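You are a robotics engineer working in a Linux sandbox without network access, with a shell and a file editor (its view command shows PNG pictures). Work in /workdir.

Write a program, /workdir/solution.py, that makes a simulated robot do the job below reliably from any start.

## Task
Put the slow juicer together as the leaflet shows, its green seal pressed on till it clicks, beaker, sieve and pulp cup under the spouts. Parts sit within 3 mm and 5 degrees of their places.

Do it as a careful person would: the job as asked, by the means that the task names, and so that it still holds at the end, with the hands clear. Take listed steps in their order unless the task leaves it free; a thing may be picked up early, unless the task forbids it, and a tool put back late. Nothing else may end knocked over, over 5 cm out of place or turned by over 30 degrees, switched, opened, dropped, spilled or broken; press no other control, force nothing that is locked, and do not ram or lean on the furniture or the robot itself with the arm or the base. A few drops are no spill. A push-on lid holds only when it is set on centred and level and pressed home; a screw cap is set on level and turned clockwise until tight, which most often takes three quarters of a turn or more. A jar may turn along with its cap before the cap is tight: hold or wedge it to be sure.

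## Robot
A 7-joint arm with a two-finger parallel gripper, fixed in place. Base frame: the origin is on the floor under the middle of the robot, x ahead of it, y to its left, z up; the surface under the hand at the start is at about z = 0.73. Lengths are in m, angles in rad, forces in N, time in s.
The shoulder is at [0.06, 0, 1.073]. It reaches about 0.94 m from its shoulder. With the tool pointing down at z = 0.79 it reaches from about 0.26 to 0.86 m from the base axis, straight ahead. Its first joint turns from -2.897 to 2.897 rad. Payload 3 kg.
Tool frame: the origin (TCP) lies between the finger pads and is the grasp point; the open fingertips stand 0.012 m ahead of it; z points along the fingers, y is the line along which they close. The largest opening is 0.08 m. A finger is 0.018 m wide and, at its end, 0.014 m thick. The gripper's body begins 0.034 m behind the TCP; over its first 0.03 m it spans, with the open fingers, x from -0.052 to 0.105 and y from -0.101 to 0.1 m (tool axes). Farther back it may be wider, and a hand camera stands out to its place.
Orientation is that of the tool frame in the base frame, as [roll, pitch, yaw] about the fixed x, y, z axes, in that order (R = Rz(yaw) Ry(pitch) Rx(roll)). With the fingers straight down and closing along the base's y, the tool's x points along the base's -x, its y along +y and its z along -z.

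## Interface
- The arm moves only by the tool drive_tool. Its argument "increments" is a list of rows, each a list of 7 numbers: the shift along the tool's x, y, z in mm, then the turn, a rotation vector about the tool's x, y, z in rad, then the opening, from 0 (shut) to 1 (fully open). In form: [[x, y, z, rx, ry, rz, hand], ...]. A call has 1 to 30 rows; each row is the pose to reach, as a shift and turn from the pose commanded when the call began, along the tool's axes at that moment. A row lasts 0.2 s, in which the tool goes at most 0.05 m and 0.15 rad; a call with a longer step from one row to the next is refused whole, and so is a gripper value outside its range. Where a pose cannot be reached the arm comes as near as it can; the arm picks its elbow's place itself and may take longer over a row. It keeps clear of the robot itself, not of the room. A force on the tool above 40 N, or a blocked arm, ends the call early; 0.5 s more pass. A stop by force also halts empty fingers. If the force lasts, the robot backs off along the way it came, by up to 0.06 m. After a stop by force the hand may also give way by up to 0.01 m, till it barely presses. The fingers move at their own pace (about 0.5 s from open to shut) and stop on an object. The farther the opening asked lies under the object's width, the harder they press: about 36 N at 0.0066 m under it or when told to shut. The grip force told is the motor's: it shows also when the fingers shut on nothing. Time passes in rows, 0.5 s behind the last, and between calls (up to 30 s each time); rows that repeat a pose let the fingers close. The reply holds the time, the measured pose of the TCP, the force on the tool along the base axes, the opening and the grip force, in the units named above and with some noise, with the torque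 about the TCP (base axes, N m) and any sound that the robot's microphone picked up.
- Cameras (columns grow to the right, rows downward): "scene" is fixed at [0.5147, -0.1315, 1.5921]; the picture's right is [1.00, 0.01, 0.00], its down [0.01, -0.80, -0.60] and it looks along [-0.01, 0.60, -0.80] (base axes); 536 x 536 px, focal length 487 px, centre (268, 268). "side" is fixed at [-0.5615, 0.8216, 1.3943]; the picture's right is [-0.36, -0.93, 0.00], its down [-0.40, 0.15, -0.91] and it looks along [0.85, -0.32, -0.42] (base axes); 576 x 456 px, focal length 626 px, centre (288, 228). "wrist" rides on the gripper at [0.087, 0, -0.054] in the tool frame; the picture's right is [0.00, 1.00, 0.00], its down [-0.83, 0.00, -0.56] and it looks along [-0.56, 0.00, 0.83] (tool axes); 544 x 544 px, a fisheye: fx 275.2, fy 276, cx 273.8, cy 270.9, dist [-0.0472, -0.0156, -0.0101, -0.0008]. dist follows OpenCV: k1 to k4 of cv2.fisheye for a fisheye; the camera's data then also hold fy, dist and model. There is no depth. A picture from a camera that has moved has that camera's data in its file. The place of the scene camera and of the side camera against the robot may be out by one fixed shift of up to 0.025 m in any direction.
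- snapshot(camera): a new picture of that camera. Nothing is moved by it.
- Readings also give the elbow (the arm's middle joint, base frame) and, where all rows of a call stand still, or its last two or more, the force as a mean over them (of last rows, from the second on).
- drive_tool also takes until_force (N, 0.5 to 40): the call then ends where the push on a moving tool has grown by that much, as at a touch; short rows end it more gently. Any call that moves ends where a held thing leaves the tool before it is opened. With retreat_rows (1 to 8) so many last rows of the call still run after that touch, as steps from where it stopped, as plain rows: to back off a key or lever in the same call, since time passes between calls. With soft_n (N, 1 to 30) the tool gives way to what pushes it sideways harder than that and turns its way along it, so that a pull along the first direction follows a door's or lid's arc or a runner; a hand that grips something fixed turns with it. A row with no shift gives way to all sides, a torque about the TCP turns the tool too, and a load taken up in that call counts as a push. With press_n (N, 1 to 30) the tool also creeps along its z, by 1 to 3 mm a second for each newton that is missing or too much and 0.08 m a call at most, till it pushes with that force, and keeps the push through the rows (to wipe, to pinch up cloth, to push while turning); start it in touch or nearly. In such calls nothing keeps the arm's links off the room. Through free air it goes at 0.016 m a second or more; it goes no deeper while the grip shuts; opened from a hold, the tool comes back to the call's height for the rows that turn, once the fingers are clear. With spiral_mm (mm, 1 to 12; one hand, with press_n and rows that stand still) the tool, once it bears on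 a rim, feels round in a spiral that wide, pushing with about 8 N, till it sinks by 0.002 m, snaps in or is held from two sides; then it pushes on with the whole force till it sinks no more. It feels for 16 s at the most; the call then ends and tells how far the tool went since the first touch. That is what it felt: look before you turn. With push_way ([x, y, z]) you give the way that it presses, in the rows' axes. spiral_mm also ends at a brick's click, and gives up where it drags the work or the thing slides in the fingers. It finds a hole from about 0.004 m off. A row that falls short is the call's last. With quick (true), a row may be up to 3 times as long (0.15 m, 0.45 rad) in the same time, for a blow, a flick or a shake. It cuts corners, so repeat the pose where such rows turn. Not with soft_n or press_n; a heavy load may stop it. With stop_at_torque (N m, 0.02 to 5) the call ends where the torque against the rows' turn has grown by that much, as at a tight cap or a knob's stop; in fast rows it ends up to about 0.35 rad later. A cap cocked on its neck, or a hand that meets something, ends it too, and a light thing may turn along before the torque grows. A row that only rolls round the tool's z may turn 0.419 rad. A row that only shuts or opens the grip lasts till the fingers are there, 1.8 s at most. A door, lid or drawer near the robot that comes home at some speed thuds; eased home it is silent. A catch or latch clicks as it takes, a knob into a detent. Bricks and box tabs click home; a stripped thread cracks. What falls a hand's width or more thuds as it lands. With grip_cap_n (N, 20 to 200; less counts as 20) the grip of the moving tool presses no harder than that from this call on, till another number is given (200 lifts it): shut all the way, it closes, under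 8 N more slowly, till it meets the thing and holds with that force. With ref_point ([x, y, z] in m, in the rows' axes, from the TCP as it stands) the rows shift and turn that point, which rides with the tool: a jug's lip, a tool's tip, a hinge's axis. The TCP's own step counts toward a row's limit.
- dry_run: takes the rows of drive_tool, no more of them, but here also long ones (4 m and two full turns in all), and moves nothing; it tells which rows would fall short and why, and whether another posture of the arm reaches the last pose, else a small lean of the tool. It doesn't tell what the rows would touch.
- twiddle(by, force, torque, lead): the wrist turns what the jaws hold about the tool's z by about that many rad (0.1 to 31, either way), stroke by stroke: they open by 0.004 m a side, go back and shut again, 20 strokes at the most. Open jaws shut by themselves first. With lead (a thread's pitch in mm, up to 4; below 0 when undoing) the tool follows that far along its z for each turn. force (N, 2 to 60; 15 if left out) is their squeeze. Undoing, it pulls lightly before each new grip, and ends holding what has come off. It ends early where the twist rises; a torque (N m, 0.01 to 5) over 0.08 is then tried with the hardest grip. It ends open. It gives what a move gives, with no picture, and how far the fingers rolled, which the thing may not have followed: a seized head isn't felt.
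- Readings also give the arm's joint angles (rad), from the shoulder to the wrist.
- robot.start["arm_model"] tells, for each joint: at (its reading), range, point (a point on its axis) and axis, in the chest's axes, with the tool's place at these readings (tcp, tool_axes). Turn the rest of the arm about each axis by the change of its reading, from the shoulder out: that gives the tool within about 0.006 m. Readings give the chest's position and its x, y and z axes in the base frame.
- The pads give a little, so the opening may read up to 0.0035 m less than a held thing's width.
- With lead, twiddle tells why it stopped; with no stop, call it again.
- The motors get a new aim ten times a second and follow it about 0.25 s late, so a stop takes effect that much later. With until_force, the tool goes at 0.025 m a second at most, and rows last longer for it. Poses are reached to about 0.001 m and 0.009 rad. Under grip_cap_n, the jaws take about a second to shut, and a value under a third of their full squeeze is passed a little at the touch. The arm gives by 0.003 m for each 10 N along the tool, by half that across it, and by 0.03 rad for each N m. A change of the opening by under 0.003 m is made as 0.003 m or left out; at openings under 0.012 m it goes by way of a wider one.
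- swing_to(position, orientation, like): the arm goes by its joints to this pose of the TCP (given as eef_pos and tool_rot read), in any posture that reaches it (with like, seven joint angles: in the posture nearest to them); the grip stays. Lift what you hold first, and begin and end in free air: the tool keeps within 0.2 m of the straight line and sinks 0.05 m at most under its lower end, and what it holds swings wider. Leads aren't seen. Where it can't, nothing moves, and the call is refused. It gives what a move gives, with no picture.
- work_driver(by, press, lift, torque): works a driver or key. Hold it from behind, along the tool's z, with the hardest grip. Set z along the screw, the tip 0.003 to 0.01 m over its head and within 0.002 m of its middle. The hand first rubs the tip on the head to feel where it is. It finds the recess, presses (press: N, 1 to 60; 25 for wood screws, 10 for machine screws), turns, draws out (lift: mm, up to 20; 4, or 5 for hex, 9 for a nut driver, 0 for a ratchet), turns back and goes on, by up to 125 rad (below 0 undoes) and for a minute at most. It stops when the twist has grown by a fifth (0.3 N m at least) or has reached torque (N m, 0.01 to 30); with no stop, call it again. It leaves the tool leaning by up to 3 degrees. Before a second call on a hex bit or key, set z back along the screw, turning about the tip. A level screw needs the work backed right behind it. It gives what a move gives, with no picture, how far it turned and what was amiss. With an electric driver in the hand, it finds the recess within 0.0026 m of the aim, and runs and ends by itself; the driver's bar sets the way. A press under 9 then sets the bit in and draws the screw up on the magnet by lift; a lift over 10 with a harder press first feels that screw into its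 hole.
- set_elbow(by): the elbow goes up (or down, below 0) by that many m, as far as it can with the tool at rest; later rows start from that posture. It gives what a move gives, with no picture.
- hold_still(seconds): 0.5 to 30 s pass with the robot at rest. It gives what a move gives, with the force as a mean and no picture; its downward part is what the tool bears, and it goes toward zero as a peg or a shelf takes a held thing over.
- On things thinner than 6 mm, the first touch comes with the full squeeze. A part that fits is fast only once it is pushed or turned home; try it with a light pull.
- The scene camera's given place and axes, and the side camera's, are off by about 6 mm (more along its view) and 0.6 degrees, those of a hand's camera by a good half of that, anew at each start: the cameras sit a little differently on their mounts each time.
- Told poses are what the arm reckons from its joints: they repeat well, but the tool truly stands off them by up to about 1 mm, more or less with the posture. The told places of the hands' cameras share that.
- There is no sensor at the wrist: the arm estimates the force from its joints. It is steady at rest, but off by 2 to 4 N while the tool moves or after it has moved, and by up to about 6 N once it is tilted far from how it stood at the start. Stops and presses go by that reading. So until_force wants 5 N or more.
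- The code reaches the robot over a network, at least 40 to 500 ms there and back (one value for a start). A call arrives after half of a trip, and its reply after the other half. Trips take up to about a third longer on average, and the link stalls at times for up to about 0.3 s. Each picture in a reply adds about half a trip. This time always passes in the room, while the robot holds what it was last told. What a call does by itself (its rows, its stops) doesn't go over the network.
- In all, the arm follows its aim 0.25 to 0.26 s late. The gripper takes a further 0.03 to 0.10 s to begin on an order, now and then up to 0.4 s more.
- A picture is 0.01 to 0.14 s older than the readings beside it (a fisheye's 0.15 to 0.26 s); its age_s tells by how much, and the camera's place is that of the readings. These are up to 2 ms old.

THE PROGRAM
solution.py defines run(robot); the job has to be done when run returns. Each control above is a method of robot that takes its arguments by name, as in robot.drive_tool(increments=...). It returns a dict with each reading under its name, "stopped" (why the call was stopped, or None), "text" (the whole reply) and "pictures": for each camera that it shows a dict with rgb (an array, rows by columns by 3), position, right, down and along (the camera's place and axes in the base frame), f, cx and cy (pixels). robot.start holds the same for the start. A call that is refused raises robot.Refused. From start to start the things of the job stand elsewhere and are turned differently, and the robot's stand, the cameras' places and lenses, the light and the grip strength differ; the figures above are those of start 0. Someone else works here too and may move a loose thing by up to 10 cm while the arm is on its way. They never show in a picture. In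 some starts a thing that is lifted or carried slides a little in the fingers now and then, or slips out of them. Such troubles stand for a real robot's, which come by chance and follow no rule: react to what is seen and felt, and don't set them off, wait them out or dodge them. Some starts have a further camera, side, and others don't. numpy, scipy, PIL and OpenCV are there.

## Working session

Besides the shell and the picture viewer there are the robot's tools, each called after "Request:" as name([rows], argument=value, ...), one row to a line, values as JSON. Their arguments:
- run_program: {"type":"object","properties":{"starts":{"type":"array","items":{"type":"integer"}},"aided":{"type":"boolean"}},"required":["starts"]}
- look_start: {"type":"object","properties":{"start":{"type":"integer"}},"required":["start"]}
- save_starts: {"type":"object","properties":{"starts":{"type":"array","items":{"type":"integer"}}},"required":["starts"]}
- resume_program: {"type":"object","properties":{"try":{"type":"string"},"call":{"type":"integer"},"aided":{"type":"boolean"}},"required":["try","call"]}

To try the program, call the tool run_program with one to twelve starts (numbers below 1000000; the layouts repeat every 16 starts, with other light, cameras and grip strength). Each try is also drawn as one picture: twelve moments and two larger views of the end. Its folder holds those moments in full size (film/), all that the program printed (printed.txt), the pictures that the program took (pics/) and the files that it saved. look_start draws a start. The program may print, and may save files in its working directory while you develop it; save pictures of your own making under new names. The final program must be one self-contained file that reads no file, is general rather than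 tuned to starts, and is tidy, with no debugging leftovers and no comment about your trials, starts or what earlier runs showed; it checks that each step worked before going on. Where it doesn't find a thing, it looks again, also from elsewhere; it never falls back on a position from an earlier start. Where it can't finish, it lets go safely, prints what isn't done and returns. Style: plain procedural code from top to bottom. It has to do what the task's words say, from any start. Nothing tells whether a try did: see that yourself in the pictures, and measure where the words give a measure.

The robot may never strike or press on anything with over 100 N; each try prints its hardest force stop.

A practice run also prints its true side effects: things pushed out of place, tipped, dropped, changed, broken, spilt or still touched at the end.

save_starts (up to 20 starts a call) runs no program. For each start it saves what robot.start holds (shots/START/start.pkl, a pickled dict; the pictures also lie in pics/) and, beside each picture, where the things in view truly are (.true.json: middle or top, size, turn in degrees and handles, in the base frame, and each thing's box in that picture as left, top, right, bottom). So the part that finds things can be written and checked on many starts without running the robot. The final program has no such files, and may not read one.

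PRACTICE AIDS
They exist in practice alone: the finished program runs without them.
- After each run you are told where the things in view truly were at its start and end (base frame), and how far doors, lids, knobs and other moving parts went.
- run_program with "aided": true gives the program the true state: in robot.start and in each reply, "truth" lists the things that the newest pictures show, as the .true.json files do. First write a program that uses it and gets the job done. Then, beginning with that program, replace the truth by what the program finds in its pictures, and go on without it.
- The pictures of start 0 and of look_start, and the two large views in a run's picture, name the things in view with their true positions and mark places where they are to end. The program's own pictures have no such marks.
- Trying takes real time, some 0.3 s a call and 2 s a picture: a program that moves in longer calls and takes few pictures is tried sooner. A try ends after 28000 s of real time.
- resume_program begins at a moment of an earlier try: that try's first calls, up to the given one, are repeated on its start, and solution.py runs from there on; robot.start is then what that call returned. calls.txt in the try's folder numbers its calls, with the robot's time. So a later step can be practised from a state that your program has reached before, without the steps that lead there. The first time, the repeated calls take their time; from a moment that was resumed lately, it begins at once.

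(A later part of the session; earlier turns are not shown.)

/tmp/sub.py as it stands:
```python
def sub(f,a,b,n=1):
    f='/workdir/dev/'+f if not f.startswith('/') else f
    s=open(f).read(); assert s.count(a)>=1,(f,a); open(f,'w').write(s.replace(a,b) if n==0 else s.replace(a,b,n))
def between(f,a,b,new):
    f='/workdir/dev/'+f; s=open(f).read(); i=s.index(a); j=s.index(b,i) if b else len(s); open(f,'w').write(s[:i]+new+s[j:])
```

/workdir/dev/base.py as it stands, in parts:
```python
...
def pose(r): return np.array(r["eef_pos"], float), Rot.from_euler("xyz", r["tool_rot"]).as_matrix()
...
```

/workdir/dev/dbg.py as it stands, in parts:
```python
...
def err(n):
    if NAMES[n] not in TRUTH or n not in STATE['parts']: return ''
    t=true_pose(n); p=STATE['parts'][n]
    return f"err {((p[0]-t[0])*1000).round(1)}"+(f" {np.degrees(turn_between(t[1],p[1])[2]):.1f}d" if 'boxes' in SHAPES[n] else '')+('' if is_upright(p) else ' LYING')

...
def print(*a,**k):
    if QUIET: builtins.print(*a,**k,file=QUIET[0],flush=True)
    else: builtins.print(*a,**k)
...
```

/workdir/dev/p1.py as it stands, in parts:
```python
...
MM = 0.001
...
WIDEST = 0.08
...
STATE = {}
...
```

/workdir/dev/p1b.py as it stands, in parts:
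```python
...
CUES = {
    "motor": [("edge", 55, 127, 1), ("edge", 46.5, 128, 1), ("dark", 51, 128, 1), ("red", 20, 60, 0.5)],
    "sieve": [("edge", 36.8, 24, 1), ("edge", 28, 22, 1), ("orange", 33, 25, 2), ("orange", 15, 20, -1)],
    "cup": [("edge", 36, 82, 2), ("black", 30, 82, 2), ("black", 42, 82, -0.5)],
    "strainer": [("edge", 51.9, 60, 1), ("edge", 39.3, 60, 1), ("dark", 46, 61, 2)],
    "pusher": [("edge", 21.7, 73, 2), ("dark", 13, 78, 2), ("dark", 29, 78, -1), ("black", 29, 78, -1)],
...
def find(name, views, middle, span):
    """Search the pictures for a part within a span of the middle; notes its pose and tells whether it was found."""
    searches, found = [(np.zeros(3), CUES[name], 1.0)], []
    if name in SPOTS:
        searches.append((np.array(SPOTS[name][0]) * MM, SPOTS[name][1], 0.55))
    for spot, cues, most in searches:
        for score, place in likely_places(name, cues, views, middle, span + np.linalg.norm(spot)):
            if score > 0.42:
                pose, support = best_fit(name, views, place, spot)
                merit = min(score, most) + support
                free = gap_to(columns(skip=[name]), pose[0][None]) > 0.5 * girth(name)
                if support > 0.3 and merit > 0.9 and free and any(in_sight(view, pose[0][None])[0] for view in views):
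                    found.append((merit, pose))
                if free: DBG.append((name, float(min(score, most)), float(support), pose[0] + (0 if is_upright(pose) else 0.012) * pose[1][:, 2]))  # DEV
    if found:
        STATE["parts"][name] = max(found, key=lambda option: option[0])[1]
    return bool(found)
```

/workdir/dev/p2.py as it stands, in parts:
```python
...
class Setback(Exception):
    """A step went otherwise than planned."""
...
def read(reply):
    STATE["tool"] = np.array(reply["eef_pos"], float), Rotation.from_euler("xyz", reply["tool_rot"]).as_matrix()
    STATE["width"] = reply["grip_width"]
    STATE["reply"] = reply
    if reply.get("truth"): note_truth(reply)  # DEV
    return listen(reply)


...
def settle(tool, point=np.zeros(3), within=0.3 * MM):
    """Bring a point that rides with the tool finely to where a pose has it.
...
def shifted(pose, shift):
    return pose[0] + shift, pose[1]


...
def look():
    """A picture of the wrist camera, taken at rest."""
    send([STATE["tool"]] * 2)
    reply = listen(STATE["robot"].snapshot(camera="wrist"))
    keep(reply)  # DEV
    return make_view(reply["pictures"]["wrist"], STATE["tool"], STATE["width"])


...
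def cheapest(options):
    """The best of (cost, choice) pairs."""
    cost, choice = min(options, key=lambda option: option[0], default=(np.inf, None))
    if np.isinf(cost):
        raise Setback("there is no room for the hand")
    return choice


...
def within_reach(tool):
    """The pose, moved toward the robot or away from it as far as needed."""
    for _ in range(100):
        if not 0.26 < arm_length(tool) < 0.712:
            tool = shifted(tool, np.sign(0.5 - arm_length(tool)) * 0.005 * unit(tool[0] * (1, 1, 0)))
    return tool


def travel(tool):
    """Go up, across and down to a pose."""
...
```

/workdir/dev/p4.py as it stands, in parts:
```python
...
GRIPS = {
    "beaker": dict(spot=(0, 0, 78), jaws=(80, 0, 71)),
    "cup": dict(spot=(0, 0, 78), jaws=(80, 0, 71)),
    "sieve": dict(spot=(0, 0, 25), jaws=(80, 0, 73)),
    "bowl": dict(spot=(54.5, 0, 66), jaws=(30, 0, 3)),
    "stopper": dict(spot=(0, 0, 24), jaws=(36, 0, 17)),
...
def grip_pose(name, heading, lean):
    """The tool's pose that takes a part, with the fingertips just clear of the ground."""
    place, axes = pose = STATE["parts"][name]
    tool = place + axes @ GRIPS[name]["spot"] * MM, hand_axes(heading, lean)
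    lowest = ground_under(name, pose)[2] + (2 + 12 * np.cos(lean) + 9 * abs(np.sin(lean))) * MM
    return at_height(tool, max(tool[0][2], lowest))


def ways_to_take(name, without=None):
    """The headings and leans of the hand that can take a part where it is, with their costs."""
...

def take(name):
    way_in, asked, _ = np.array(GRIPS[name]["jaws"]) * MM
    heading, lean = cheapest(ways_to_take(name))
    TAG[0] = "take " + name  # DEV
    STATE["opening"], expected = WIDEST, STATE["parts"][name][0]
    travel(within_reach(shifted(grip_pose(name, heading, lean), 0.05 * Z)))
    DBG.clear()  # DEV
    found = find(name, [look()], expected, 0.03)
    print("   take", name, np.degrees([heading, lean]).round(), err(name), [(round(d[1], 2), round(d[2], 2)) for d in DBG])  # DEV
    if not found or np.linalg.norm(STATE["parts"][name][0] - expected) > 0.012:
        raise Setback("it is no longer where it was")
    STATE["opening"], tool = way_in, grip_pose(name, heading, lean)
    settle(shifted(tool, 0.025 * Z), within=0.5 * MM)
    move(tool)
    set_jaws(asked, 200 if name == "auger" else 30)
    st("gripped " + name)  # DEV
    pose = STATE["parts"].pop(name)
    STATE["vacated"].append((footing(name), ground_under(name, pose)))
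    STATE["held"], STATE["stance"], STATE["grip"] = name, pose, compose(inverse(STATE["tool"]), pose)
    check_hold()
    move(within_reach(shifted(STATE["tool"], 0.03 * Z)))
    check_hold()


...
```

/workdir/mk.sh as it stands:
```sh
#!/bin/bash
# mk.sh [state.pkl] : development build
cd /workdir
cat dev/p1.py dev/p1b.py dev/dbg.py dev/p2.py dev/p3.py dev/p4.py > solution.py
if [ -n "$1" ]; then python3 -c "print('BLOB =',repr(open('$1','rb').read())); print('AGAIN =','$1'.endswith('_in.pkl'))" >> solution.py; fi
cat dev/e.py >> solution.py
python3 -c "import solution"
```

View /tmp/a.png

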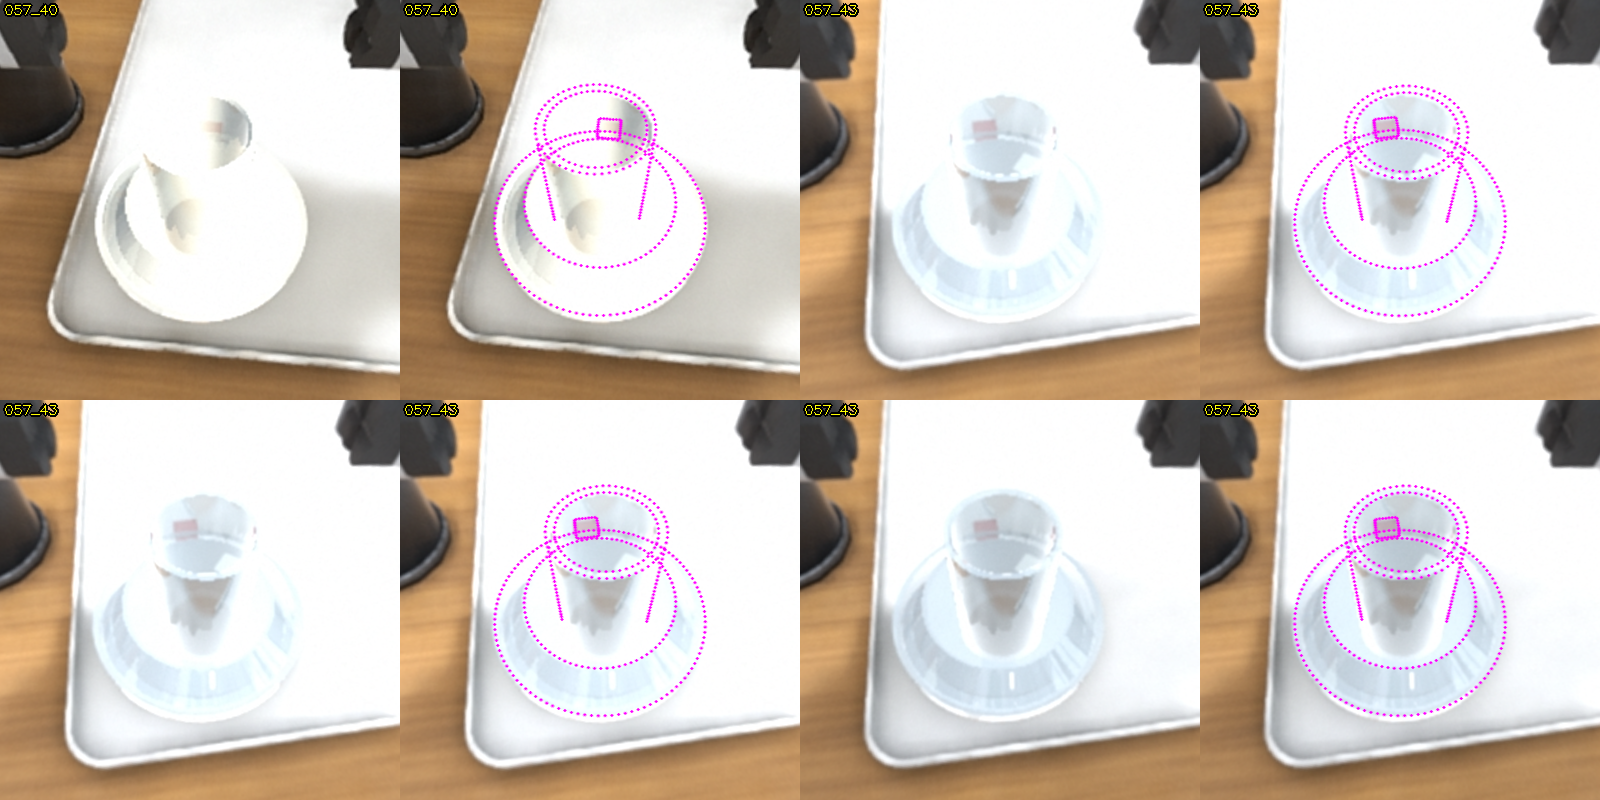

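```bash
cd /workdir; python3 - <<'E'
exec(open('/tmp/sub.py').read())
sub('p1b.py',"""    searches, found = [(np.zeros(3), CUES[name], 1.0)], []
""","""    searches, found, known = [(np.zeros(3), CUES[name], 1.0)], [], STATE["parts"].get(name)
""")
sub('p1b.py',"""                merit = min(score, most) + support
""","""                if known and np.linalg.norm(pose[0] - known[0]) < 3 * MM:
                    support += 0.1
                merit = min(score, most) + support
""")
between('p4.py','def take(name):','    settle(shifted(tool, 0.025 * Z), within',
'''def close_in(name):
    """Come above a part and measure it from there, anew where it is not as expected; gives the pose that takes it."""
    TAG[0] = "take " + name  # DEV
    for _ in range(3):
        heading, lean = cheapest(ways_to_take(name))
        STATE["opening"], (place, axes) = WIDEST, STATE["parts"][name]
        travel(within_reach(shifted(grip_pose(name, heading, lean), 0.05 * Z)))
        DBG.clear()  # DEV
        found = find(name, [look()], place, 0.03)
        print("   take", name, np.degrees([heading, lean]).round(), err(name), [(round(d[1], 2), round(d[2], 2)) for d in DBG])  # DEV
        if not found:
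            break
        if np.linalg.norm(STATE["parts"][name][0] - place) < 0.012 and STATE["parts"][name][1][:, 2] @ axes[:, 2] > 0.97:
            return grip_pose(name, heading, lean)
    raise Setback("it is no longer where it was")


def take(name):
    way_in, asked, _ = np.array(GRIPS[name]["jaws"]) * MM
    tool = close_in(name)
    STATE["opening"] = way_in
''')
E
./mk.sh; grep -B3 -A1 "left the tool" runs/05[37]*/log.txt | grep -E "gripped|left the|slipped" | cut -c1-200 | sed 's/stopped in row//; s/the held thing left the tool; the commanded pose is now the measured one//'; grep -h "   grip " runs/05[37]*/log.txt | awk '{print}' | sed 's/  */ /g' | grep -E "moved \[[^]]* -?([2-9]|[1-9][0-9])\.[0-9]? ?\]" | cut -c1-150 | head -30
```

```text
runs/053_start32/log.txt-   gripped seal t 653.3 p [0.1765, 0.5213, 0.7486] F [-0.7, 0.0, 1.4] w 0.0289 2.4
runs/053_start32/log.txt:      stop 657.3  2:  [0.1758, 0.5211, 0.8292] [-0.8, -0.9, -0.2]
runs/053_start32/log.txt-seal: it slipped from the fingers.
runs/053_start32/log.txt-   gripped seal t 684.7 p [0.1759, 0.5217, 0.7492] F [-1.8, -0.6, 0.0] w 0.0285 2.3
runs/053_start32/log.txt:      stop 688.3  1:  [0.1758, 0.5214, 0.7884] [-1.6, -1.2, -0.8]
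runs/053_start32/log.txt-seal: it slipped from the fingers.
runs/053_start32/log.txt-   gripped seal t 777.8 p [0.1727, 0.5239, 0.7487] F [-1.9, -0.8, 0.3] w 0.0289 3.2
runs/053_start32/log.txt:      stop 781.5  1:  [0.1732, 0.5231, 0.7887] [-1.3, -1.5, -0.4]
runs/053_start32/log.txt-seal: it slipped from the fingers.
runs/053_start40/log.txt-   gripped beaker t 126.2 p [0.674, 0.2581, 0.8121] F [-0.7, -0.3, -0.6] w 0.0713 26.4
runs/053_start40/log.txt:      stop 131.6  8:  [0.5997, 0.3101, 1.0036] [0.3, 0.3, -0.3]
runs/053_start40/log.txt-beaker: it slipped from the fingers.
runs/053_start43/log.txt-   gripped beaker t 107.8 p [0.6733, 0.3297, 0.8119] F [0.7, 0.4, 0.7] w 0.0714 30.7
runs/053_start43/log.txt:      stop 109.6  7:  [0.6728, 0.3298, 0.84] [-0.8, 0.0, -1.8]
runs/053_start43/log.txt-beaker: it slipped from the fingers.
runs/057_start32/log.txt-   gripped seal t 572.9 p [0.559, 0.6411, 0.7474] F [-0.2, 0.0, 1.9] w 0.0226 5.0
runs/057_start32/log.txt:      stop 629.5  3:  [0.1769, 0.5189, 0.7488] [-0.6, -2.4, 4.3]
runs/057_start32/log.txt-   gripped seal t 629.5 p [0.1769, 0.5189, 0.7488] F [-0.6, -2.4, 4.3] w 0.0229 3.9
runs/057_start51/log.txt-   gripped auger t 891.5 p [0.7716, 0.1787, 0.8076] F [0.4, -1.7, 0.5] w 0.019 30.6
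runs/057_start51/log.txt:      stop 895.6  3:  [0.7707, 0.1791, 0.949] [-1.3, -1.8, 0.1]
runs/057_start51/log.txt-auger: it slipped from the fingers.
runs/057_start51/log.txt-   gripped lid t 991.0 p [0.5907, 0.1442, 0.8193] F [-1.0, -2.9, 1.0] w 0.0418 31.5
runs/057_start51/log.txt:      stop 993.0  7:  [0.5909, 0.1443, 0.848] [-0.2, -2.4, 0.3]
runs/057_start51/log.txt-lid: it slipped from the fingers.
runs/057_start51/log.txt-   gripped lid t 1017.9 p [0.5843, 0.1469, 0.8196] F [-2.4, -1.8, 0.3] w 0.0418 30.8
runs/057_start51/log.txt:      stop 1020.3  9:  [0.5838, 0.1468, 0.8502] [-0.9, -0.5, 0.5]
runs/057_start51/log.txt-lid: it slipped from the fingers.
runs/057_start54/log.txt:      stop 457.5  1:  [0.4398, 0.6189, 0.7444] [-0.8, -1.0, 1.5]
runs/057_start54/log.txt-   gripped seal t 457.5 p [0.4398, 0.6189, 0.7444] F [-0.8, -1.0, 1.5] w 0.023 4.9
 grip auger [-0. 0.1 78.3] moved [-0.4 0.1 5.5] [-0.1 1.1 -0. ] [0.45, 0.78, 0.79] true [-0.1 -0.3 77.8] tilt 0
 grip stopper [-22.5 -3.3 18.1] moved [-2.8 -0.2 3. ] [-0.2 1. -0.3] [0.57, 0.62, 0.42] true [-22.6 -1.4 17.1] tilt 8
 grip seal [-0.3 0.8 19.1] moved [-0.6 0.2 4.1] [-0.2 -2.1 -0.1] [0.32, 0.46, 0.44] true [-0.2 0.5 19.1] tilt 0
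 grip pusher [13.4 1.7 79.7] moved [-0.2 1.6 3.4] [-0.8 0. 0.6] [0.37, 0.59, 0.48] true [13.8 -0.2 78.6] tilt 0
 grip seal [-0.4 -0.2 17.5] moved [-0.4 -0.1 2.5] [ 0.1 -2.1 -0.1] [0.58, 0.55, 0.27] true [-1. -0.3 17.5] tilt 1
 grip auger [ 0.1 1.1 74.8] moved [-0.5 0.8 2. ] [-0.5 1.2 0.1] [0.7, 0.75, 0.38] true [ 0.3 -0.1 73.2] tilt 0
 grip stopper [-19.6 -0.7 20.2] moved [-3.8 -1.1 2.4] [ 0.4 -0.8 1.4] [0.63, 0.76, 0.76] true [-16.3 0.4 18.4] tilt 0
```

Request:
run_program(starts=[56,57,58,63,64,66,69,71,75,76,77,78], aided=true)

```text
start 56: the program ran to its end; ended at 927 s after 480 calls; force stops 0; side effects: none; picture: runs/058_start56/film.png
truly, at the start (base frame, m): juicer motor middle [0.534, 0.392, 0.812], turned -45.0 degrees; juicer bowl middle [0.253, 0.521, 0.774], turned -45.0 degrees; wiper frame middle [0.313, 0.641, 0.762], turned -45.0 degrees; juicer strainer middle [0.429, 0.576, 0.765], turned -45.0 degrees; auger middle [0.687, 0.056, 0.771], turned -45.0 degrees; chute lid middle [0.606, 0.159, 0.781], turned -45.0 degrees; fruit pusher middle [0.849, 0.212, 0.773], turned -45.0 degrees; spout stopper middle [0.322, 0.333, 0.741], turned 51.0 degrees; juice beaker middle [0.674, 0.26, 0.775], turned -45.0 degrees; pulp cup middle [0.752, 0.117, 0.775], turned 24.0 degrees; froth sieve middle [0.778, 0.293, 0.747], turned -45.0 degrees; green seal middle [0.39, 0.727, 0.738], turned -9.0 degrees; right draining tray middle [0.709, 0.189, 0.736], turned -45.0 degrees
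truly, at the end (base frame, m): juicer motor middle [0.534, 0.392, 0.812], turned -45.0 degrees; juicer bowl middle [0.547, 0.404, 0.892], turned -45.0 degrees; wiper frame middle [0.545, 0.402, 0.89], turned -49.0 degrees; juicer strainer middle [0.544, 0.402, 0.893], turned -51.0 degrees; auger middle [0.543, 0.402, 0.9], turned -3.0 degrees; chute lid middle [0.549, 0.405, 0.968], turned -44.0 degrees; fruit pusher middle [0.534, 0.389, 0.989], turned -19.0 degrees; spout stopper middle [0.465, 0.415, 0.89], turned 19.0 degrees; juice beaker middle [0.444, 0.419, 0.779], turned -91.0 degrees; pulp cup middle [0.561, 0.302, 0.779], turned 55.0 degrees; froth sieve middle [0.445, 0.419, 0.817], turned -42.0 degrees; green seal middle [0.544, 0.401, 0.867], turned 139.0 degrees
END pusher

start 57: the program ran to its end; ended at 1114 s after 603 calls; force stops 0; side effects: none; picture: runs/058_start57/film.png
truly, at the start (base frame, m): juicer motor middle [0.569, 0.286, 0.812], turned -45.0 degrees; juicer bowl middle [0.288, 0.415, 0.774], turned -45.0 degrees; wiper frame middle [0.349, 0.535, 0.762], turned -45.0 degrees; juicer strainer middle [0.464, 0.47, 0.765], turned -45.0 degrees; auger middle [0.718, -0.07, 0.771], turned 5.0 degrees; chute lid middle [0.641, 0.053, 0.781], turned -45.0 degrees; fruit pusher middle [0.884, 0.106, 0.773], turned -45.0 degrees; spout stopper middle [0.324, 0.3, 0.745], turned -76.0 degrees; juice beaker middle [0.709, 0.153, 0.775], turned -45.0 degrees; pulp cup middle [0.78, 0.069, 0.775], turned -45.0 degrees; froth sieve middle [0.813, 0.187, 0.747], turned -45.0 degrees; green seal middle [0.435, 0.612, 0.738], turned -152.0 degrees; left draining tray middle [0.366, 0.462, 0.736], turned -45.0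 degrees
truly, at the end (base frame, m): juicer motor middle [0.569, 0.286, 0.812], turned -45.0 degrees; juicer bowl middle [0.582, 0.299, 0.892], turned -45.0 degrees; wiper frame middle [0.579, 0.296, 0.89], turned -35.0 degrees; juicer strainer middle [0.582, 0.295, 0.896], turned -26.0 degrees; auger middle [0.593, 0.292, 0.906], turned 20.0 degrees; chute lid middle [0.581, 0.301, 0.972], turned -45.0 degrees; fruit pusher middle [0.563, 0.286, 0.991], turned -33.0 degrees; spout stopper middle [0.5, 0.311, 0.891], turned -128.0 degrees; juice beaker middle [0.48, 0.314, 0.779], turned -81.0 degrees; pulp cup middle [0.596, 0.197, 0.779], turned 0.0 degrees; froth sieve middle [0.48, 0.314, 0.817], turned 10.0 degrees; green seal middle [0.579, 0.296, 0.867], turned 174.0 degrees
truly, parts that move: coffee mill crank turns from 0 (shut) to 360 (open) degrees: -0 at the start, -0 to -0 on the way, -0 at the end; coffee mill drawer slides from 0 (shut) to 70 (open) mm: -0 at the start, -0 to -0 on the way, -0 at the end
END lid

start 58: the program ran to its end; ended at 613 s after 309 calls; force stops 0; side effects: none; picture: runs/058_start58/film.png
truly, at the start (base frame, m): juicer motor middle [0.498, 0.357, 0.812], turned -45.0 degrees; juicer bowl middle [0.217, 0.486, 0.774], turned -45.0 degrees; wiper frame middle [0.278, 0.606, 0.762], turned -45.0 degrees; juicer strainer middle [0.393, 0.54, 0.765], turned -45.0 degrees; auger middle [0.654, 0.002, 0.771], turned -26.0 degrees; chute lid middle [0.57, 0.123, 0.781], turned -45.0 degrees; fruit pusher middle [0.813, 0.177, 0.773], turned -45.0 degrees; spout stopper middle [0.343, 0.442, 0.745], turned -45.0 degrees; juice beaker middle [0.639, 0.224, 0.775], turned -45.0 degrees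; pulp cup middle [0.709, 0.139, 0.775], turned -45.0 degrees; froth sieve middle [0.742, 0.257, 0.747], turned -45.0 degrees; green seal middle [0.313, 0.696, 0.738], turned 62.0 degrees; right draining tray middle [0.674, 0.153, 0.736], turned -45.0 degrees
truly, at the end (base frame, m): juicer motor middle [0.498, 0.357, 0.812], turned -45.0 degrees; juicer bowl middle [0.511, 0.369, 0.892], turned -45.0 degrees; wiper frame middle [0.282, 0.611, 0.762], turned -46.0 degrees; juicer strainer middle [0.396, 0.543, 0.765], turned -46.0 degrees; auger middle [0.654, 0.002, 0.771], turned -26.0 degrees; chute lid middle [0.57, 0.123, 0.781], turned -45.0 degrees; fruit pusher middle [0.813, 0.177, 0.773], turned -45.0 degrees; spout stopper middle [0.429, 0.381, 0.891], turned -78.0 degrees; juice beaker middle [0.408, 0.384, 0.779], turned -80.0 degrees; pulp cup middle [0.524, 0.267, 0.779], turned 0.0 degrees; froth sieve middle [0.408, 0.384, 0.817], turned -31.0 degrees; green seal middle [0.311, 0.7, 0.738], turned 54.0 degrees; left draining tray middle [0.296, 0.539, 0.736], turned -46.0 degrees; pepper mill middle [0.453, 1.032, 0.96], turned 45.0 degrees; coffee mill middle [0.651, 0.891, 0.982], turned 45.0 degrees; coffee mill drawer middle [0.67, 0.872, 0.944], slid to -0.0 (shut 0.0, open 0.07)
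truly, parts that move: pepper mill crank turns from 0 (shut) to 360 (open) degrees: 0 at the start, 0 to 0 on the way, 0 at the end; coffee mill drawer slides from 0 (shut) to 70 (open) mm: -0 at the start, -0 to -0 on the way, -0 at the end
END stopper

start 63: the program ran to its end; ended at 910 s after 475 calls; force stops 0; side effects: none; picture: runs/058_start63/film.png
truly, at the start (base frame, m): juicer motor middle [0.498, 0.215, 0.812], turned -45.0 degrees; juicer bowl middle [0.217, 0.344, 0.774], turned -45.0 degrees; wiper frame middle [0.278, 0.465, 0.762], turned -45.0 degrees; juicer strainer middle [0.393, 0.399, 0.765], turned -45.0 degrees; auger middle [0.651, -0.121, 0.771], turned -45.0 degrees; chute lid middle [0.57, -0.018, 0.781], turned -45.0 degrees; fruit pusher middle [0.822, 0.035, 0.773], turned -125.0 degrees; spout stopper middle [0.343, 0.301, 0.745], turned -45.0 degrees; juice beaker middle [0.639, 0.083, 0.775], turned -45.0 degrees; pulp cup middle [0.715, -0.05, 0.775], turned 130.0 degrees; froth sieve middle [0.742, 0.116, 0.747], turned -45.0 degrees; green seal middle [0.439, 0.538, 0.734], turned -41.0 degrees; left draining tray middle [0.295, 0.391, 0.736], turned -45.0 degrees; coffee mill middle [0.651, 0.75, 0.982], turned 45.0 degrees; coffee mill drawer middle [0.67, 0.73, 0.944], slid to -0.0 (shut 0.0, open 0.07)
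truly, at the end (base frame, m): juicer motor middle [0.498, 0.215, 0.812], turned -45.0 degrees; juicer bowl middle [0.511, 0.228, 0.892], turned -45.0 degrees; wiper frame middle [0.509, 0.225, 0.89], turned -51.0 degrees; juicer strainer middle [0.509, 0.225, 0.893], turned -51.0 degrees; auger middle [0.508, 0.225, 0.9], turned -19.0 degrees; chute lid middle [0.513, 0.229, 0.968], turned -45.0 degrees; fruit pusher middle [0.498, 0.214, 0.989], turned -132.0 degrees; spout stopper middle [0.429, 0.24, 0.891], turned -80.0 degrees; juice beaker middle [0.409, 0.243, 0.779], turned -90.0 degrees; pulp cup middle [0.526, 0.126, 0.779], turned 164.0 degrees; froth sieve middle [0.409, 0.243, 0.817], turned -30.0 degrees; green seal middle [0.508, 0.225, 0.867], turned -38.0 degrees
truly, parts that move: coffee mill drawer slides from 0 (shut) to 70 (open) mm: -0 at the start, -0 to -0 on the way, -0 at the end; coffee mill crank turns from 0 (shut) to 360 (open) degrees: -0 at the start, -0 to -0 on the way, -0 at the end
END pusher

start 64: the program ran to its end; ended at 1026 s after 494 calls; force stops 0; side effects: none; picture: runs/058_start64/film.png
truly, at the start (base frame, m): juicer motor middle [0.463, 0.392, 0.812], turned -45.0 degrees; juicer bowl middle [0.182, 0.521, 0.774], turned -45.0 degrees; wiper frame middle [0.243, 0.641, 0.762], turned -45.0 degrees; juicer strainer middle [0.358, 0.576, 0.765], turned -45.0 degrees; auger middle [0.617, 0.08, 0.771], turned -28.0 degrees; chute lid middle [0.535, 0.159, 0.781], turned -45.0 degrees; fruit pusher middle [0.778, 0.212, 0.773], turned -45.0 degrees; spout stopper middle [0.17, 0.372, 0.739], turned -41.0 degrees; juice beaker middle [0.603, 0.26, 0.775], turned -45.0 degrees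; pulp cup middle [0.674, 0.175, 0.775], turned -45.0 degrees; froth sieve middle [0.738, 0.286, 0.747], turned -118.0 degrees; green seal middle [0.559, 0.64, 0.734], turned -107.0 degrees; left draining tray middle [0.26, 0.568, 0.736], turned -45.0 degrees
truly, at the end (base frame, m): juicer motor middle [0.463, 0.392, 0.812], turned -45.0 degrees; juicer bowl middle [0.475, 0.405, 0.892], turned -46.0 degrees; wiper frame middle [0.473, 0.403, 0.89], turned -42.0 degrees; juicer strainer middle [0.472, 0.403, 0.893], turned -42.0 degrees; auger middle [0.472, 0.402, 0.9], turned -2.0 degrees; chute lid middle [0.477, 0.406, 0.968], turned -45.0 degrees; fruit pusher middle [0.462, 0.391, 0.989], turned -40.0 degrees; spout stopper middle [0.393, 0.418, 0.89], turned 2.0 degrees; juice beaker middle [0.374, 0.42, 0.779], turned -80.0 degrees; pulp cup middle [0.489, 0.303, 0.779], turned 1.0 degrees; froth sieve middle [0.374, 0.42, 0.817], turned -23.0 degrees; green seal middle [0.472, 0.403, 0.867], turned -77.0 degrees
truly, parts that move: coffee mill drawer slides from 0 (shut) to 70 (open) mm: -0 at the start, -0 to -0 on the way, -0 at the end; coffee mill crank turns from 0 (shut) to 360 (open) degrees: -0 at the start, -0 to -0 on the way, -0 at the end
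END pusher

start 66: the program ran to its end; ended at 737 s after 386 calls; force stops 0; side effects: none; picture: runs/058_start66/film.png
truly, at the start (base frame, m): juicer motor middle [0.392, 0.392, 0.812], turned -45.0 degrees; juicer bowl middle [0.111, 0.521, 0.774], turned -45.0 degrees; wiper frame middle [0.172, 0.641, 0.762], turned -45.0 degrees; juicer strainer middle [0.287, 0.576, 0.765], turned -45.0 degrees; auger middle [0.542, 0.048, 0.771], turned -46.0 degrees; chute lid middle [0.464, 0.153, 0.781], turned -47.0 degrees; fruit pusher middle [0.708, 0.2, 0.773], turned -46.0 degrees; spout stopper middle [0.157, 0.343, 0.741], turned -155.0 degrees; juice beaker middle [0.535, 0.252, 0.775], turned -46.0 degrees; pulp cup middle [0.631, 0.122, 0.775], turned 169.0 degrees; froth sieve middle [0.64, 0.283, 0.747], turned -46.0 degrees; green seal middle [0.342, 0.755, 0.734], turned 103.0 degrees; left draining tray middle [0.189, 0.568, 0.736], turned -45.0 degrees
truly, at the end (base frame, m): juicer motor middle [0.334, 0.314, 0.812], turned -45.0 degrees; juicer bowl middle [0.346, 0.327, 0.892], turned -45.0 degrees; wiper frame middle [0.17, 0.635, 0.762], turned -45.0 degrees; juicer strainer middle [0.286, 0.57, 0.765], turned -45.0 degrees; auger middle [0.542, 0.048, 0.771], turned -46.0 degrees; chute lid middle [0.464, 0.153, 0.781], turned -46.0 degrees; fruit pusher middle [0.708, 0.2, 0.773], turned -46.0 degrees; spout stopper middle [0.264, 0.338, 0.891], turned -167.0 degrees; juice beaker middle [0.244, 0.34, 0.779], turned -91.0 degrees; pulp cup middle [0.361, 0.224, 0.779], turned -156.0 degrees; froth sieve middle [0.245, 0.34, 0.817], turned -112.0 degrees; green seal middle [0.342, 0.755, 0.734], turned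 103.0 degrees
truly, parts that move: coffee mill drawer slides from 0 (shut) to 70 (open) mm: -0 at the start, -0 to -0 on the way, -0 at the end; coffee mill crank turns from 0 (shut) to 360 (open) degrees: -0 at the start, -0 to -0 on the way, -0 at the end
END stopper

start 69: the program ran to its end; ended at 959 s after 466 calls; force stops 0; side effects: none; picture: runs/058_start69/film.png
truly, at the start (base frame, m): juicer motor middle [0.392, 0.392, 0.812], turned -45.0 degrees; juicer bowl middle [0.111, 0.521, 0.774], turned -45.0 degrees; wiper frame middle [0.172, 0.641, 0.762], turned -45.0 degrees; juicer strainer middle [0.287, 0.576, 0.765], turned -45.0 degrees; auger middle [0.545, 0.056, 0.771], turned -45.0 degrees; chute lid middle [0.464, 0.159, 0.781], turned -45.0 degrees; fruit pusher middle [0.718, 0.22, 0.773], turned 9.0 degrees; spout stopper middle [0.237, 0.477, 0.745], turned -45.0 degrees; juice beaker middle [0.532, 0.26, 0.775], turned -45.0 degrees; pulp cup middle [0.611, 0.144, 0.775], turned -145.0 degrees; froth sieve middle [0.636, 0.293, 0.747], turned -45.0 degrees; green seal middle [0.377, 0.678, 0.734], turned 168.0 degrees; left draining tray middle [0.189, 0.568, 0.736], turned -45.0 degrees
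truly, at the end (base frame, m): juicer motor middle [0.392, 0.392, 0.812], turned -45.0 degrees; juicer bowl middle [0.405, 0.404, 0.892], turned -45.0 degrees; wiper frame middle [0.402, 0.4, 0.89], turned -48.0 degrees; juicer strainer middle [0.401, 0.402, 0.893], turned -46.0 degrees; auger middle [0.402, 0.401, 0.9], turned -2.0 degrees; chute lid middle [0.405, 0.404, 0.968], turned -45.0 degrees; fruit pusher middle [0.389, 0.389, 0.989], turned 4.0 degrees; spout stopper middle [0.322, 0.415, 0.891], turned -79.0 degrees; juice beaker middle [0.302, 0.419, 0.779], turned -90.0 degrees; pulp cup middle [0.42, 0.302, 0.779], turned -109.0 degrees; froth sieve middle [0.303, 0.419, 0.817], turned -129.0 degrees; green seal middle [0.402, 0.401, 0.867], turned -6.0 degrees
truly, parts that move: coffee mill drawer slides from 0 (shut) to 70 (open) mm: -0 at the start, -0 to -0 on the way, -0 at the end
END pusher

start 71: the program ran to its end; ended at 584 s after 273 calls; force stops 0; side effects: none; picture: runs/058_start71/film.png
truly, at the start (base frame, m): juicer motor middle [0.534, 0.392, 0.812], turned -45.0 degrees; juicer bowl middle [0.253, 0.521, 0.774], turned -45.0 degrees; wiper frame middle [0.313, 0.641, 0.762], turned -45.0 degrees; juicer strainer middle [0.429, 0.576, 0.765], turned -45.0 degrees; auger middle [0.687, 0.056, 0.771], turned -45.0 degrees; chute lid middle [0.606, 0.159, 0.781], turned -45.0 degrees; fruit pusher middle [0.849, 0.212, 0.773], turned -45.0 degrees; spout stopper middle [0.287, 0.351, 0.741], turned 94.0 degrees; juice beaker middle [0.674, 0.26, 0.775], turned -45.0 degrees; pulp cup middle [0.745, 0.175, 0.775], turned -45.0 degrees; froth sieve middle [0.778, 0.293, 0.747], turned -45.0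 degrees; green seal middle [0.56, 0.715, 0.734], turned -4.0 degrees; left draining tray middle [0.33, 0.568, 0.736], turned -45.0 degrees
truly, at the end (base frame, m): juicer motor middle [0.534, 0.392, 0.812], turned -45.0 degrees; juicer bowl middle [0.547, 0.404, 0.892], turned -45.0 degrees; wiper frame middle [0.313, 0.641, 0.762], turned -45.0 degrees; juicer strainer middle [0.428, 0.576, 0.765], turned -45.0 degrees; auger middle [0.687, 0.056, 0.771], turned -45.0 degrees; chute lid middle [0.606, 0.159, 0.781], turned -45.0 degrees; fruit pusher middle [0.849, 0.212, 0.773], turned -45.0 degrees; spout stopper middle [0.465, 0.416, 0.89], turned 58.0 degrees; juice beaker middle [0.444, 0.42, 0.779], turned -100.0 degrees; pulp cup middle [0.561, 0.303, 0.779], turned -10.0 degrees; froth sieve middle [0.445, 0.419, 0.817], turned -40.0 degrees; green seal middle [0.636, 0.71, 0.734], turned -27.0 degrees
truly, parts that move: coffee mill drawer slides from 0 (shut) to 70 (open) mm: -0 at the start, -0 to -0 on the way, -0 at the end; coffee mill crank turns from 0 (shut) to 360 (open) degrees: -0 at the start, -0 to -0 on the way, -0 at the end
END stopper

start 75: the program ran to its end; ended at 965 s after 504 calls; force stops 0; side effects: none; picture: runs/058_start75/film.png
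truly, at the start (base frame, m): juicer motor middle [0.534, 0.463, 0.812], turned -45.0 degrees; juicer bowl middle [0.253, 0.592, 0.774], turned -45.0 degrees; wiper frame middle [0.313, 0.712, 0.762], turned -45.0 degrees; juicer strainer middle [0.429, 0.646, 0.765], turned -45.0 degrees; auger middle [0.687, 0.127, 0.771], turned -45.0 degrees; chute lid middle [0.606, 0.229, 0.781], turned -45.0 degrees; fruit pusher middle [0.825, 0.228, 0.773], turned -132.0 degrees; spout stopper middle [0.378, 0.548, 0.745], turned -45.0 degrees; juice beaker middle [0.674, 0.33, 0.775], turned -45.0 degrees; pulp cup middle [0.745, 0.245, 0.775], turned -45.0 degrees; froth sieve middle [0.778, 0.363, 0.747], turned -45.0 degrees; green seal middle [0.55, 0.727, 0.734], turned -11.0 degrees; right draining tray middle [0.709, 0.259, 0.736], turned -45.0 degrees
truly, at the end (base frame, m): juicer motor middle [0.534, 0.463, 0.812], turned -45.0 degrees; juicer bowl middle [0.545, 0.475, 0.892], turned -45.0 degrees; wiper frame middle [0.542, 0.473, 0.89], turned -40.0 degrees; juicer strainer middle [0.543, 0.473, 0.893], turned -40.0 degrees; auger middle [0.543, 0.473, 0.9], turned -10.0 degrees; chute lid middle [0.546, 0.478, 0.968], turned -45.0 degrees; fruit pusher middle [0.531, 0.463, 0.989], turned -127.0 degrees; spout stopper middle [0.463, 0.487, 0.891], turned -79.0 degrees; juice beaker middle [0.444, 0.49, 0.779], turned -100.0 degrees; pulp cup middle [0.56, 0.373, 0.779], turned 0.0 degrees; froth sieve middle [0.445, 0.49, 0.817], turned -30.0 degrees; green seal middle [0.542, 0.473, 0.867], turned -59.0 degrees
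truly, parts that move: coffee mill crank turns from 0 (shut) to 360 (open) degrees: -0 at the start, -0 to -0 on the way, -0 at the end
END pusher

start 76: the program ran to its end; ended at 958 s after 496 calls; force stops 0; side effects: none; picture: runs/058_start76/film.png
truly, at the start (base frame, m): juicer motor middle [0.534, 0.321, 0.812], turned -45.0 degrees; juicer bowl middle [0.253, 0.45, 0.774], turned -45.0 degrees; wiper frame middle [0.313, 0.571, 0.762], turned -45.0 degrees; juicer strainer middle [0.429, 0.505, 0.765], turned -45.0 degrees; auger middle [0.687, -0.015, 0.771], turned -45.0 degrees; chute lid middle [0.606, 0.088, 0.781], turned -45.0 degrees; fruit pusher middle [0.849, 0.115, 0.773], turned 31.0 degrees; spout stopper middle [0.378, 0.407, 0.745], turned -45.0 degrees; juice beaker middle [0.674, 0.189, 0.775], turned -45.0 degrees; pulp cup middle [0.745, 0.104, 0.775], turned -45.0 degrees; froth sieve middle [0.778, 0.222, 0.747], turned -45.0 degrees; green seal middle [0.59, 0.612, 0.734], turned -143.0 degrees; right draining tray middle [0.709, 0.118, 0.736], turned -45.0 degrees
truly, at the end (base frame, m): juicer motor middle [0.534, 0.321, 0.812], turned -45.0 degrees; juicer bowl middle [0.547, 0.333, 0.892], turned -45.0 degrees; wiper frame middle [0.544, 0.33, 0.89], turned -50.0 degrees; juicer strainer middle [0.544, 0.331, 0.893], turned -49.0 degrees; auger middle [0.544, 0.331, 0.9], turned -2.0 degrees; chute lid middle [0.549, 0.335, 0.968], turned -44.0 degrees; fruit pusher middle [0.535, 0.32, 0.989], turned 26.0 degrees; spout stopper middle [0.465, 0.344, 0.891], turned -75.0 degrees; juice beaker middle [0.444, 0.348, 0.779], turned -79.0 degrees; pulp cup middle [0.562, 0.232, 0.779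], turned -10.0 degrees; froth sieve middle [0.445, 0.348, 0.817], turned -99.0 degrees; green seal middle [0.544, 0.331, 0.867], turned -150.0 degrees
truly, parts that move: coffee mill drawer slides from 0 (shut) to 70 (open) mm: -0 at the start, -0 to -0 on the way, -0 at the end
END pusher

start 77: the program ran to its end; ended at 914 s after 481 calls; force stops 1, the hardest at 45 N; side effects: none; picture: runs/058_start77/film.png
truly, at the start (base frame, m): juicer motor middle [0.427, 0.357, 0.812], turned -45.0 degrees; juicer bowl middle [0.147, 0.486, 0.774], turned -45.0 degrees; wiper frame middle [0.207, 0.606, 0.762], turned -45.0 degrees; juicer strainer middle [0.322, 0.54, 0.765], turned -45.0 degrees; auger middle [0.581, 0.021, 0.771], turned -45.0 degrees; chute lid middle [0.5, 0.123, 0.781], turned -45.0 degrees; fruit pusher middle [0.713, 0.153, 0.773], turned -172.0 degrees; spout stopper middle [0.181, 0.346, 0.745], turned 173.0 degrees; juice beaker middle [0.568, 0.224, 0.775], turned -45.0 degrees; pulp cup middle [0.646, 0.093, 0.775], turned -147.0 degrees; froth sieve middle [0.67, 0.27, 0.747], turned 41.0 degrees; green seal middle [0.346, 0.717, 0.734], turned 33.0 degrees; left draining tray middle [0.224, 0.532, 0.736], turned -45.0 degrees
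truly, at the end (base frame, m): juicer motor middle [0.428, 0.357, 0.812], turned -45.0 degrees; juicer bowl middle [0.44, 0.368, 0.892], turned -45.0 degrees; wiper frame middle [0.437, 0.366, 0.89], turned -39.0 degrees; juicer strainer middle [0.436, 0.366, 0.893], turned -35.0 degrees; auger middle [0.437, 0.367, 0.9], turned 1.0 degrees; chute lid middle [0.44, 0.37, 0.968], turned -45.0 degrees; fruit pusher middle [0.424, 0.354, 0.989], turned -167.0 degrees; spout stopper middle [0.357, 0.38, 0.89], turned 143.0 degrees; juice beaker middle [0.337, 0.384, 0.779], turned -80.0 degrees; pulp cup middle [0.455, 0.267, 0.779], turned -103.0 degrees; froth sieve middle [0.338, 0.385, 0.817], turned -6.0 degrees; green seal middle [0.437, 0.366, 0.867], turned 23.0 degrees
truly, parts that move: coffee mill crank turns from 0 (shut) to 360 (open) degrees: -0 at the start, -0 to -0 on the way, -0 at the end; coffee mill drawer slides from 0 (shut) to 70 (open) mm: -0 at the start, -0 to -0 on the way, -0 at the end; pepper mill crank turns from 0 (shut) to 360 (open) degrees: 0 at the start, 0 to 0 on the way, 0 at the end
END pusher

start 78: the program ran to its end; ended at 801 s after 407 calls; force stops 0; side effects: none; picture: runs/058_start78/film.png
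truly, at the start (base frame, m): juicer motor middle [0.427, 0.286, 0.812], turned -45.0 degrees; juicer bowl middle [0.147, 0.415, 0.774], turned -45.0 degrees; wiper frame middle [0.207, 0.535, 0.762], turned -45.0 degrees; juicer strainer middle [0.322, 0.47, 0.765], turned -45.0 degrees; auger middle [0.581, -0.05, 0.771], turned -45.0 degrees; chute lid middle [0.5, 0.053, 0.781], turned -45.0 degrees; fruit pusher middle [0.757, 0.11, 0.773], turned -25.0 degrees; spout stopper middle [0.187, 0.302, 0.745], turned -26.0 degrees; juice beaker middle [0.568, 0.153, 0.775], turned -45.0 degrees; pulp cup middle [0.65, 0.021, 0.775], turned 61.0 degrees; froth sieve middle [0.672, 0.187, 0.747], turned -45.0 degrees; green seal middle [0.432, 0.636, 0.734], turned -147.0 degrees; right draining tray middle [0.603, 0.083, 0.736], turned -45.0 degrees
truly, at the end (base frame, m): juicer motor middle [0.428, 0.286, 0.812], turned -45.0 degrees; juicer bowl middle [0.441, 0.298, 0.892], turned -45.0 degrees; wiper frame middle [0.438, 0.296, 0.89], turned -50.0 degrees; juicer strainer middle [0.438, 0.297, 0.893], turned -50.0 degrees; auger middle [0.673, 0.185, 0.771], turned -88.0 degrees; chute lid middle [0.5, 0.053, 0.781], turned -45.0 degrees; fruit pusher middle [0.757, 0.11, 0.773], turned -25.0 degrees; spout stopper middle [0.359, 0.31, 0.89], turned -61.0 degrees; juice beaker middle [0.338, 0.313, 0.779], turned -90.0 degrees; pulp cup middle [0.455, 0.197, 0.779], turned 97.0 degrees; froth sieve middle [0.338, 0.313, 0.817], turned -120.0 degrees; green seal middle [0.438, 0.296, 0.867], turned -172.0 degrees; right draining tray middle [0.603, 0.083, 0.736], turned -45.0 degrees; juicer leaflet middle [0.765, 0.588, 1.033], turned -45.0 degrees
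truly, parts that move: coffee mill drawer slides from 0 (shut) to 70 (open) mm: -0 at the start, -0 to -0 on the way, -0 at the end; coffee mill crank turns from 0 (shut) to 360 (open) degrees: -0 at the start, -0 to -0 on the way, -0 at the end
END strainer
```

```bash
cd /workdir; for r in runs/058*; do echo "== $r"; grep -E "^[a-z]+: |heard|stop |SHORT|MET|NOT |LOCATE|Stopped" $r/log.txt | sed 's/stopped in row//; s/; the commanded pose is now the measured one//; s/  */ /g' | cut -c1-150; done
```

```text
== runs/058_start56
 LOCATE stopper True [14. 6. -9.] err [ 1.4 -0.4 0. ] [(0.6, 0.76)]
 heard snap 579.6
== runs/058_start57
 heard snap 562.5
 stop 792.7 3: the held thing left the tool [0.6238, 0.0387, 0.9461] [-0.5, -0.9, -1.2]
lid: it slipped from the fingers.
 LOCATE lid True [ -7. 6. -126.] err [-0.1 0.9 -0. ] -0.5d [(0.7, 0.43), (0.48, 0.25), (0.55, 0.42), (0.43, 0.23), (0.42, 0.25)]
SHORT [0.5671 0.2861 1.088 ] [0.569 0.2883 1.0972] time: 899.4
torque: [0.1, -0.29, -0.02]
pusher: it is not in its place.
 NOT FOUND ['pusher']
pusher: it was not found.
 NOT FOUND ['pusher']
pusher: it was not found.
 NOT FOUND ['pusher']
pusher: it was not found.
 NOT FOUND ['pusher']
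pusher: it was not found.
Stopped: it was not found. Not done: pusher.
== runs/058_start58
 MET t 502.1 p [0.3107, 0.7017, 0.7553] F [-0.3, -0.1, 1.0] w 0.0441 0.0
seal: the hand met something.
 MET t 526.3 p [0.3114, 0.7017, 0.7555] F [0.9, -0.9, 1.4] w 0.0441 0.1
seal: the hand met something.
 MET t 550.2 p [0.3118, 0.7026, 0.7553] F [0.3, -1.1, 2.2] w 0.0438 0.1
seal: the hand met something.
 MET t 574.9 p [0.3124, 0.7048, 0.7554] F [-1.2, -0.7, 1.1] w 0.0441 0.1
seal: the hand met something.
 stop 602.3 4: the held thing left the tool [0.3129, 0.7047, 0.7642] [-0.1, -0.6, -0.6]
seal: it slipped from the fingers.
Stopped: it slipped from the fingers. Not done: seal, frame, strainer, auger, lid, pusher.
== runs/058_start63
 heard snap 585.2
== runs/058_start64
 stop 196.3 3: the held thing left the tool [0.6739, 0.1738, 0.9498] [-1.7, 0.4, 1.1]
cup: it slipped from the fingers.
 LOCATE pusher False [0. 0. 0.] err [-1. -0.6 -0. ] []
 LOCATE cup True [ 0. -5. -137.] err [-2.5 -0.5 0. ] [(0.93, 0.44)]
 heard snap 696.9
== runs/058_start66
 MET t 409.5 p [0.1559, 0.3431, 0.7564] F [0.9, 0.7, 0.8] w 0.0359 0.0
stopper: the hand met something.
 MET t 442.9 p [0.1561, 0.3429, 0.7564] F [1.0, 0.4, 1.6] w 0.0359 0.0
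stopper: the hand met something.
 MET t 474.8 p [0.156, 0.3437, 0.7565] F [1.5, -0.4, 0.4] w 0.0359 0.3
stopper: the hand met something.
 MET t 506.4 p [0.156, 0.3426, 0.7565] F [0.6, 0.7, -0.1] w 0.0359 0.1
stopper: the hand met something.
seal: there is no room for the hand.
seal: there is no room for the hand.
seal: there is no room for the hand.
seal: there is no room for the hand.
seal: there is no room for the hand.
Stopped: there is no room for the hand. Not done: seal, frame, strainer, auger, lid, pusher.
== runs/058_start69
 heard snap 607.9
== runs/058_start71
 LOCATE stopper True [ -3. -12. -13.] err [-1.1 0.7 -0. ] [(0.88, 0.66)]
SHORT [0.4567 0.418 0.955 ] [0.4602 0.4167 0.9628] time: 425.4
torque: [0.2, 0.07, 0.02]
seal: it is no longer where it was.
 LOCATE seal True [76. -5. 0.] err [-1.2 0.2 0. ] [(0.7, 0.67)]
seal: there is no room for the hand.
seal: there is no room for the hand.
seal: there is no room for the hand.
seal: there is no room for the hand.
Stopped: there is no room for the hand. Not done: seal, frame, strainer, auger, lid, pusher.
== runs/058_start75
 stop 535.5 9: the held thing left the tool [0.2485, 0.5906, 0.7501] [2.0, 0.8, 5.4]
 heard snap 658.3
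== runs/058_start76
 heard snap 641.3
== runs/058_start77
 stop 551.7 4: the force on the tool passed its limit at 45 N (the readings are from after the stop) [0.4442, 0.362, 0.9457] [0.0, 0.6, -3.1]
 heard snap 587.7
== runs/058_start78
 heard snap 554.2
auger: it is no longer where it was.
auger: it is no longer where it was.
auger: it is no longer where it was.
auger: it is no longer where it was.
auger: it is no longer where it was.
Stopped: it is no longer where it was. Not done: auger, lid, pusher.
```

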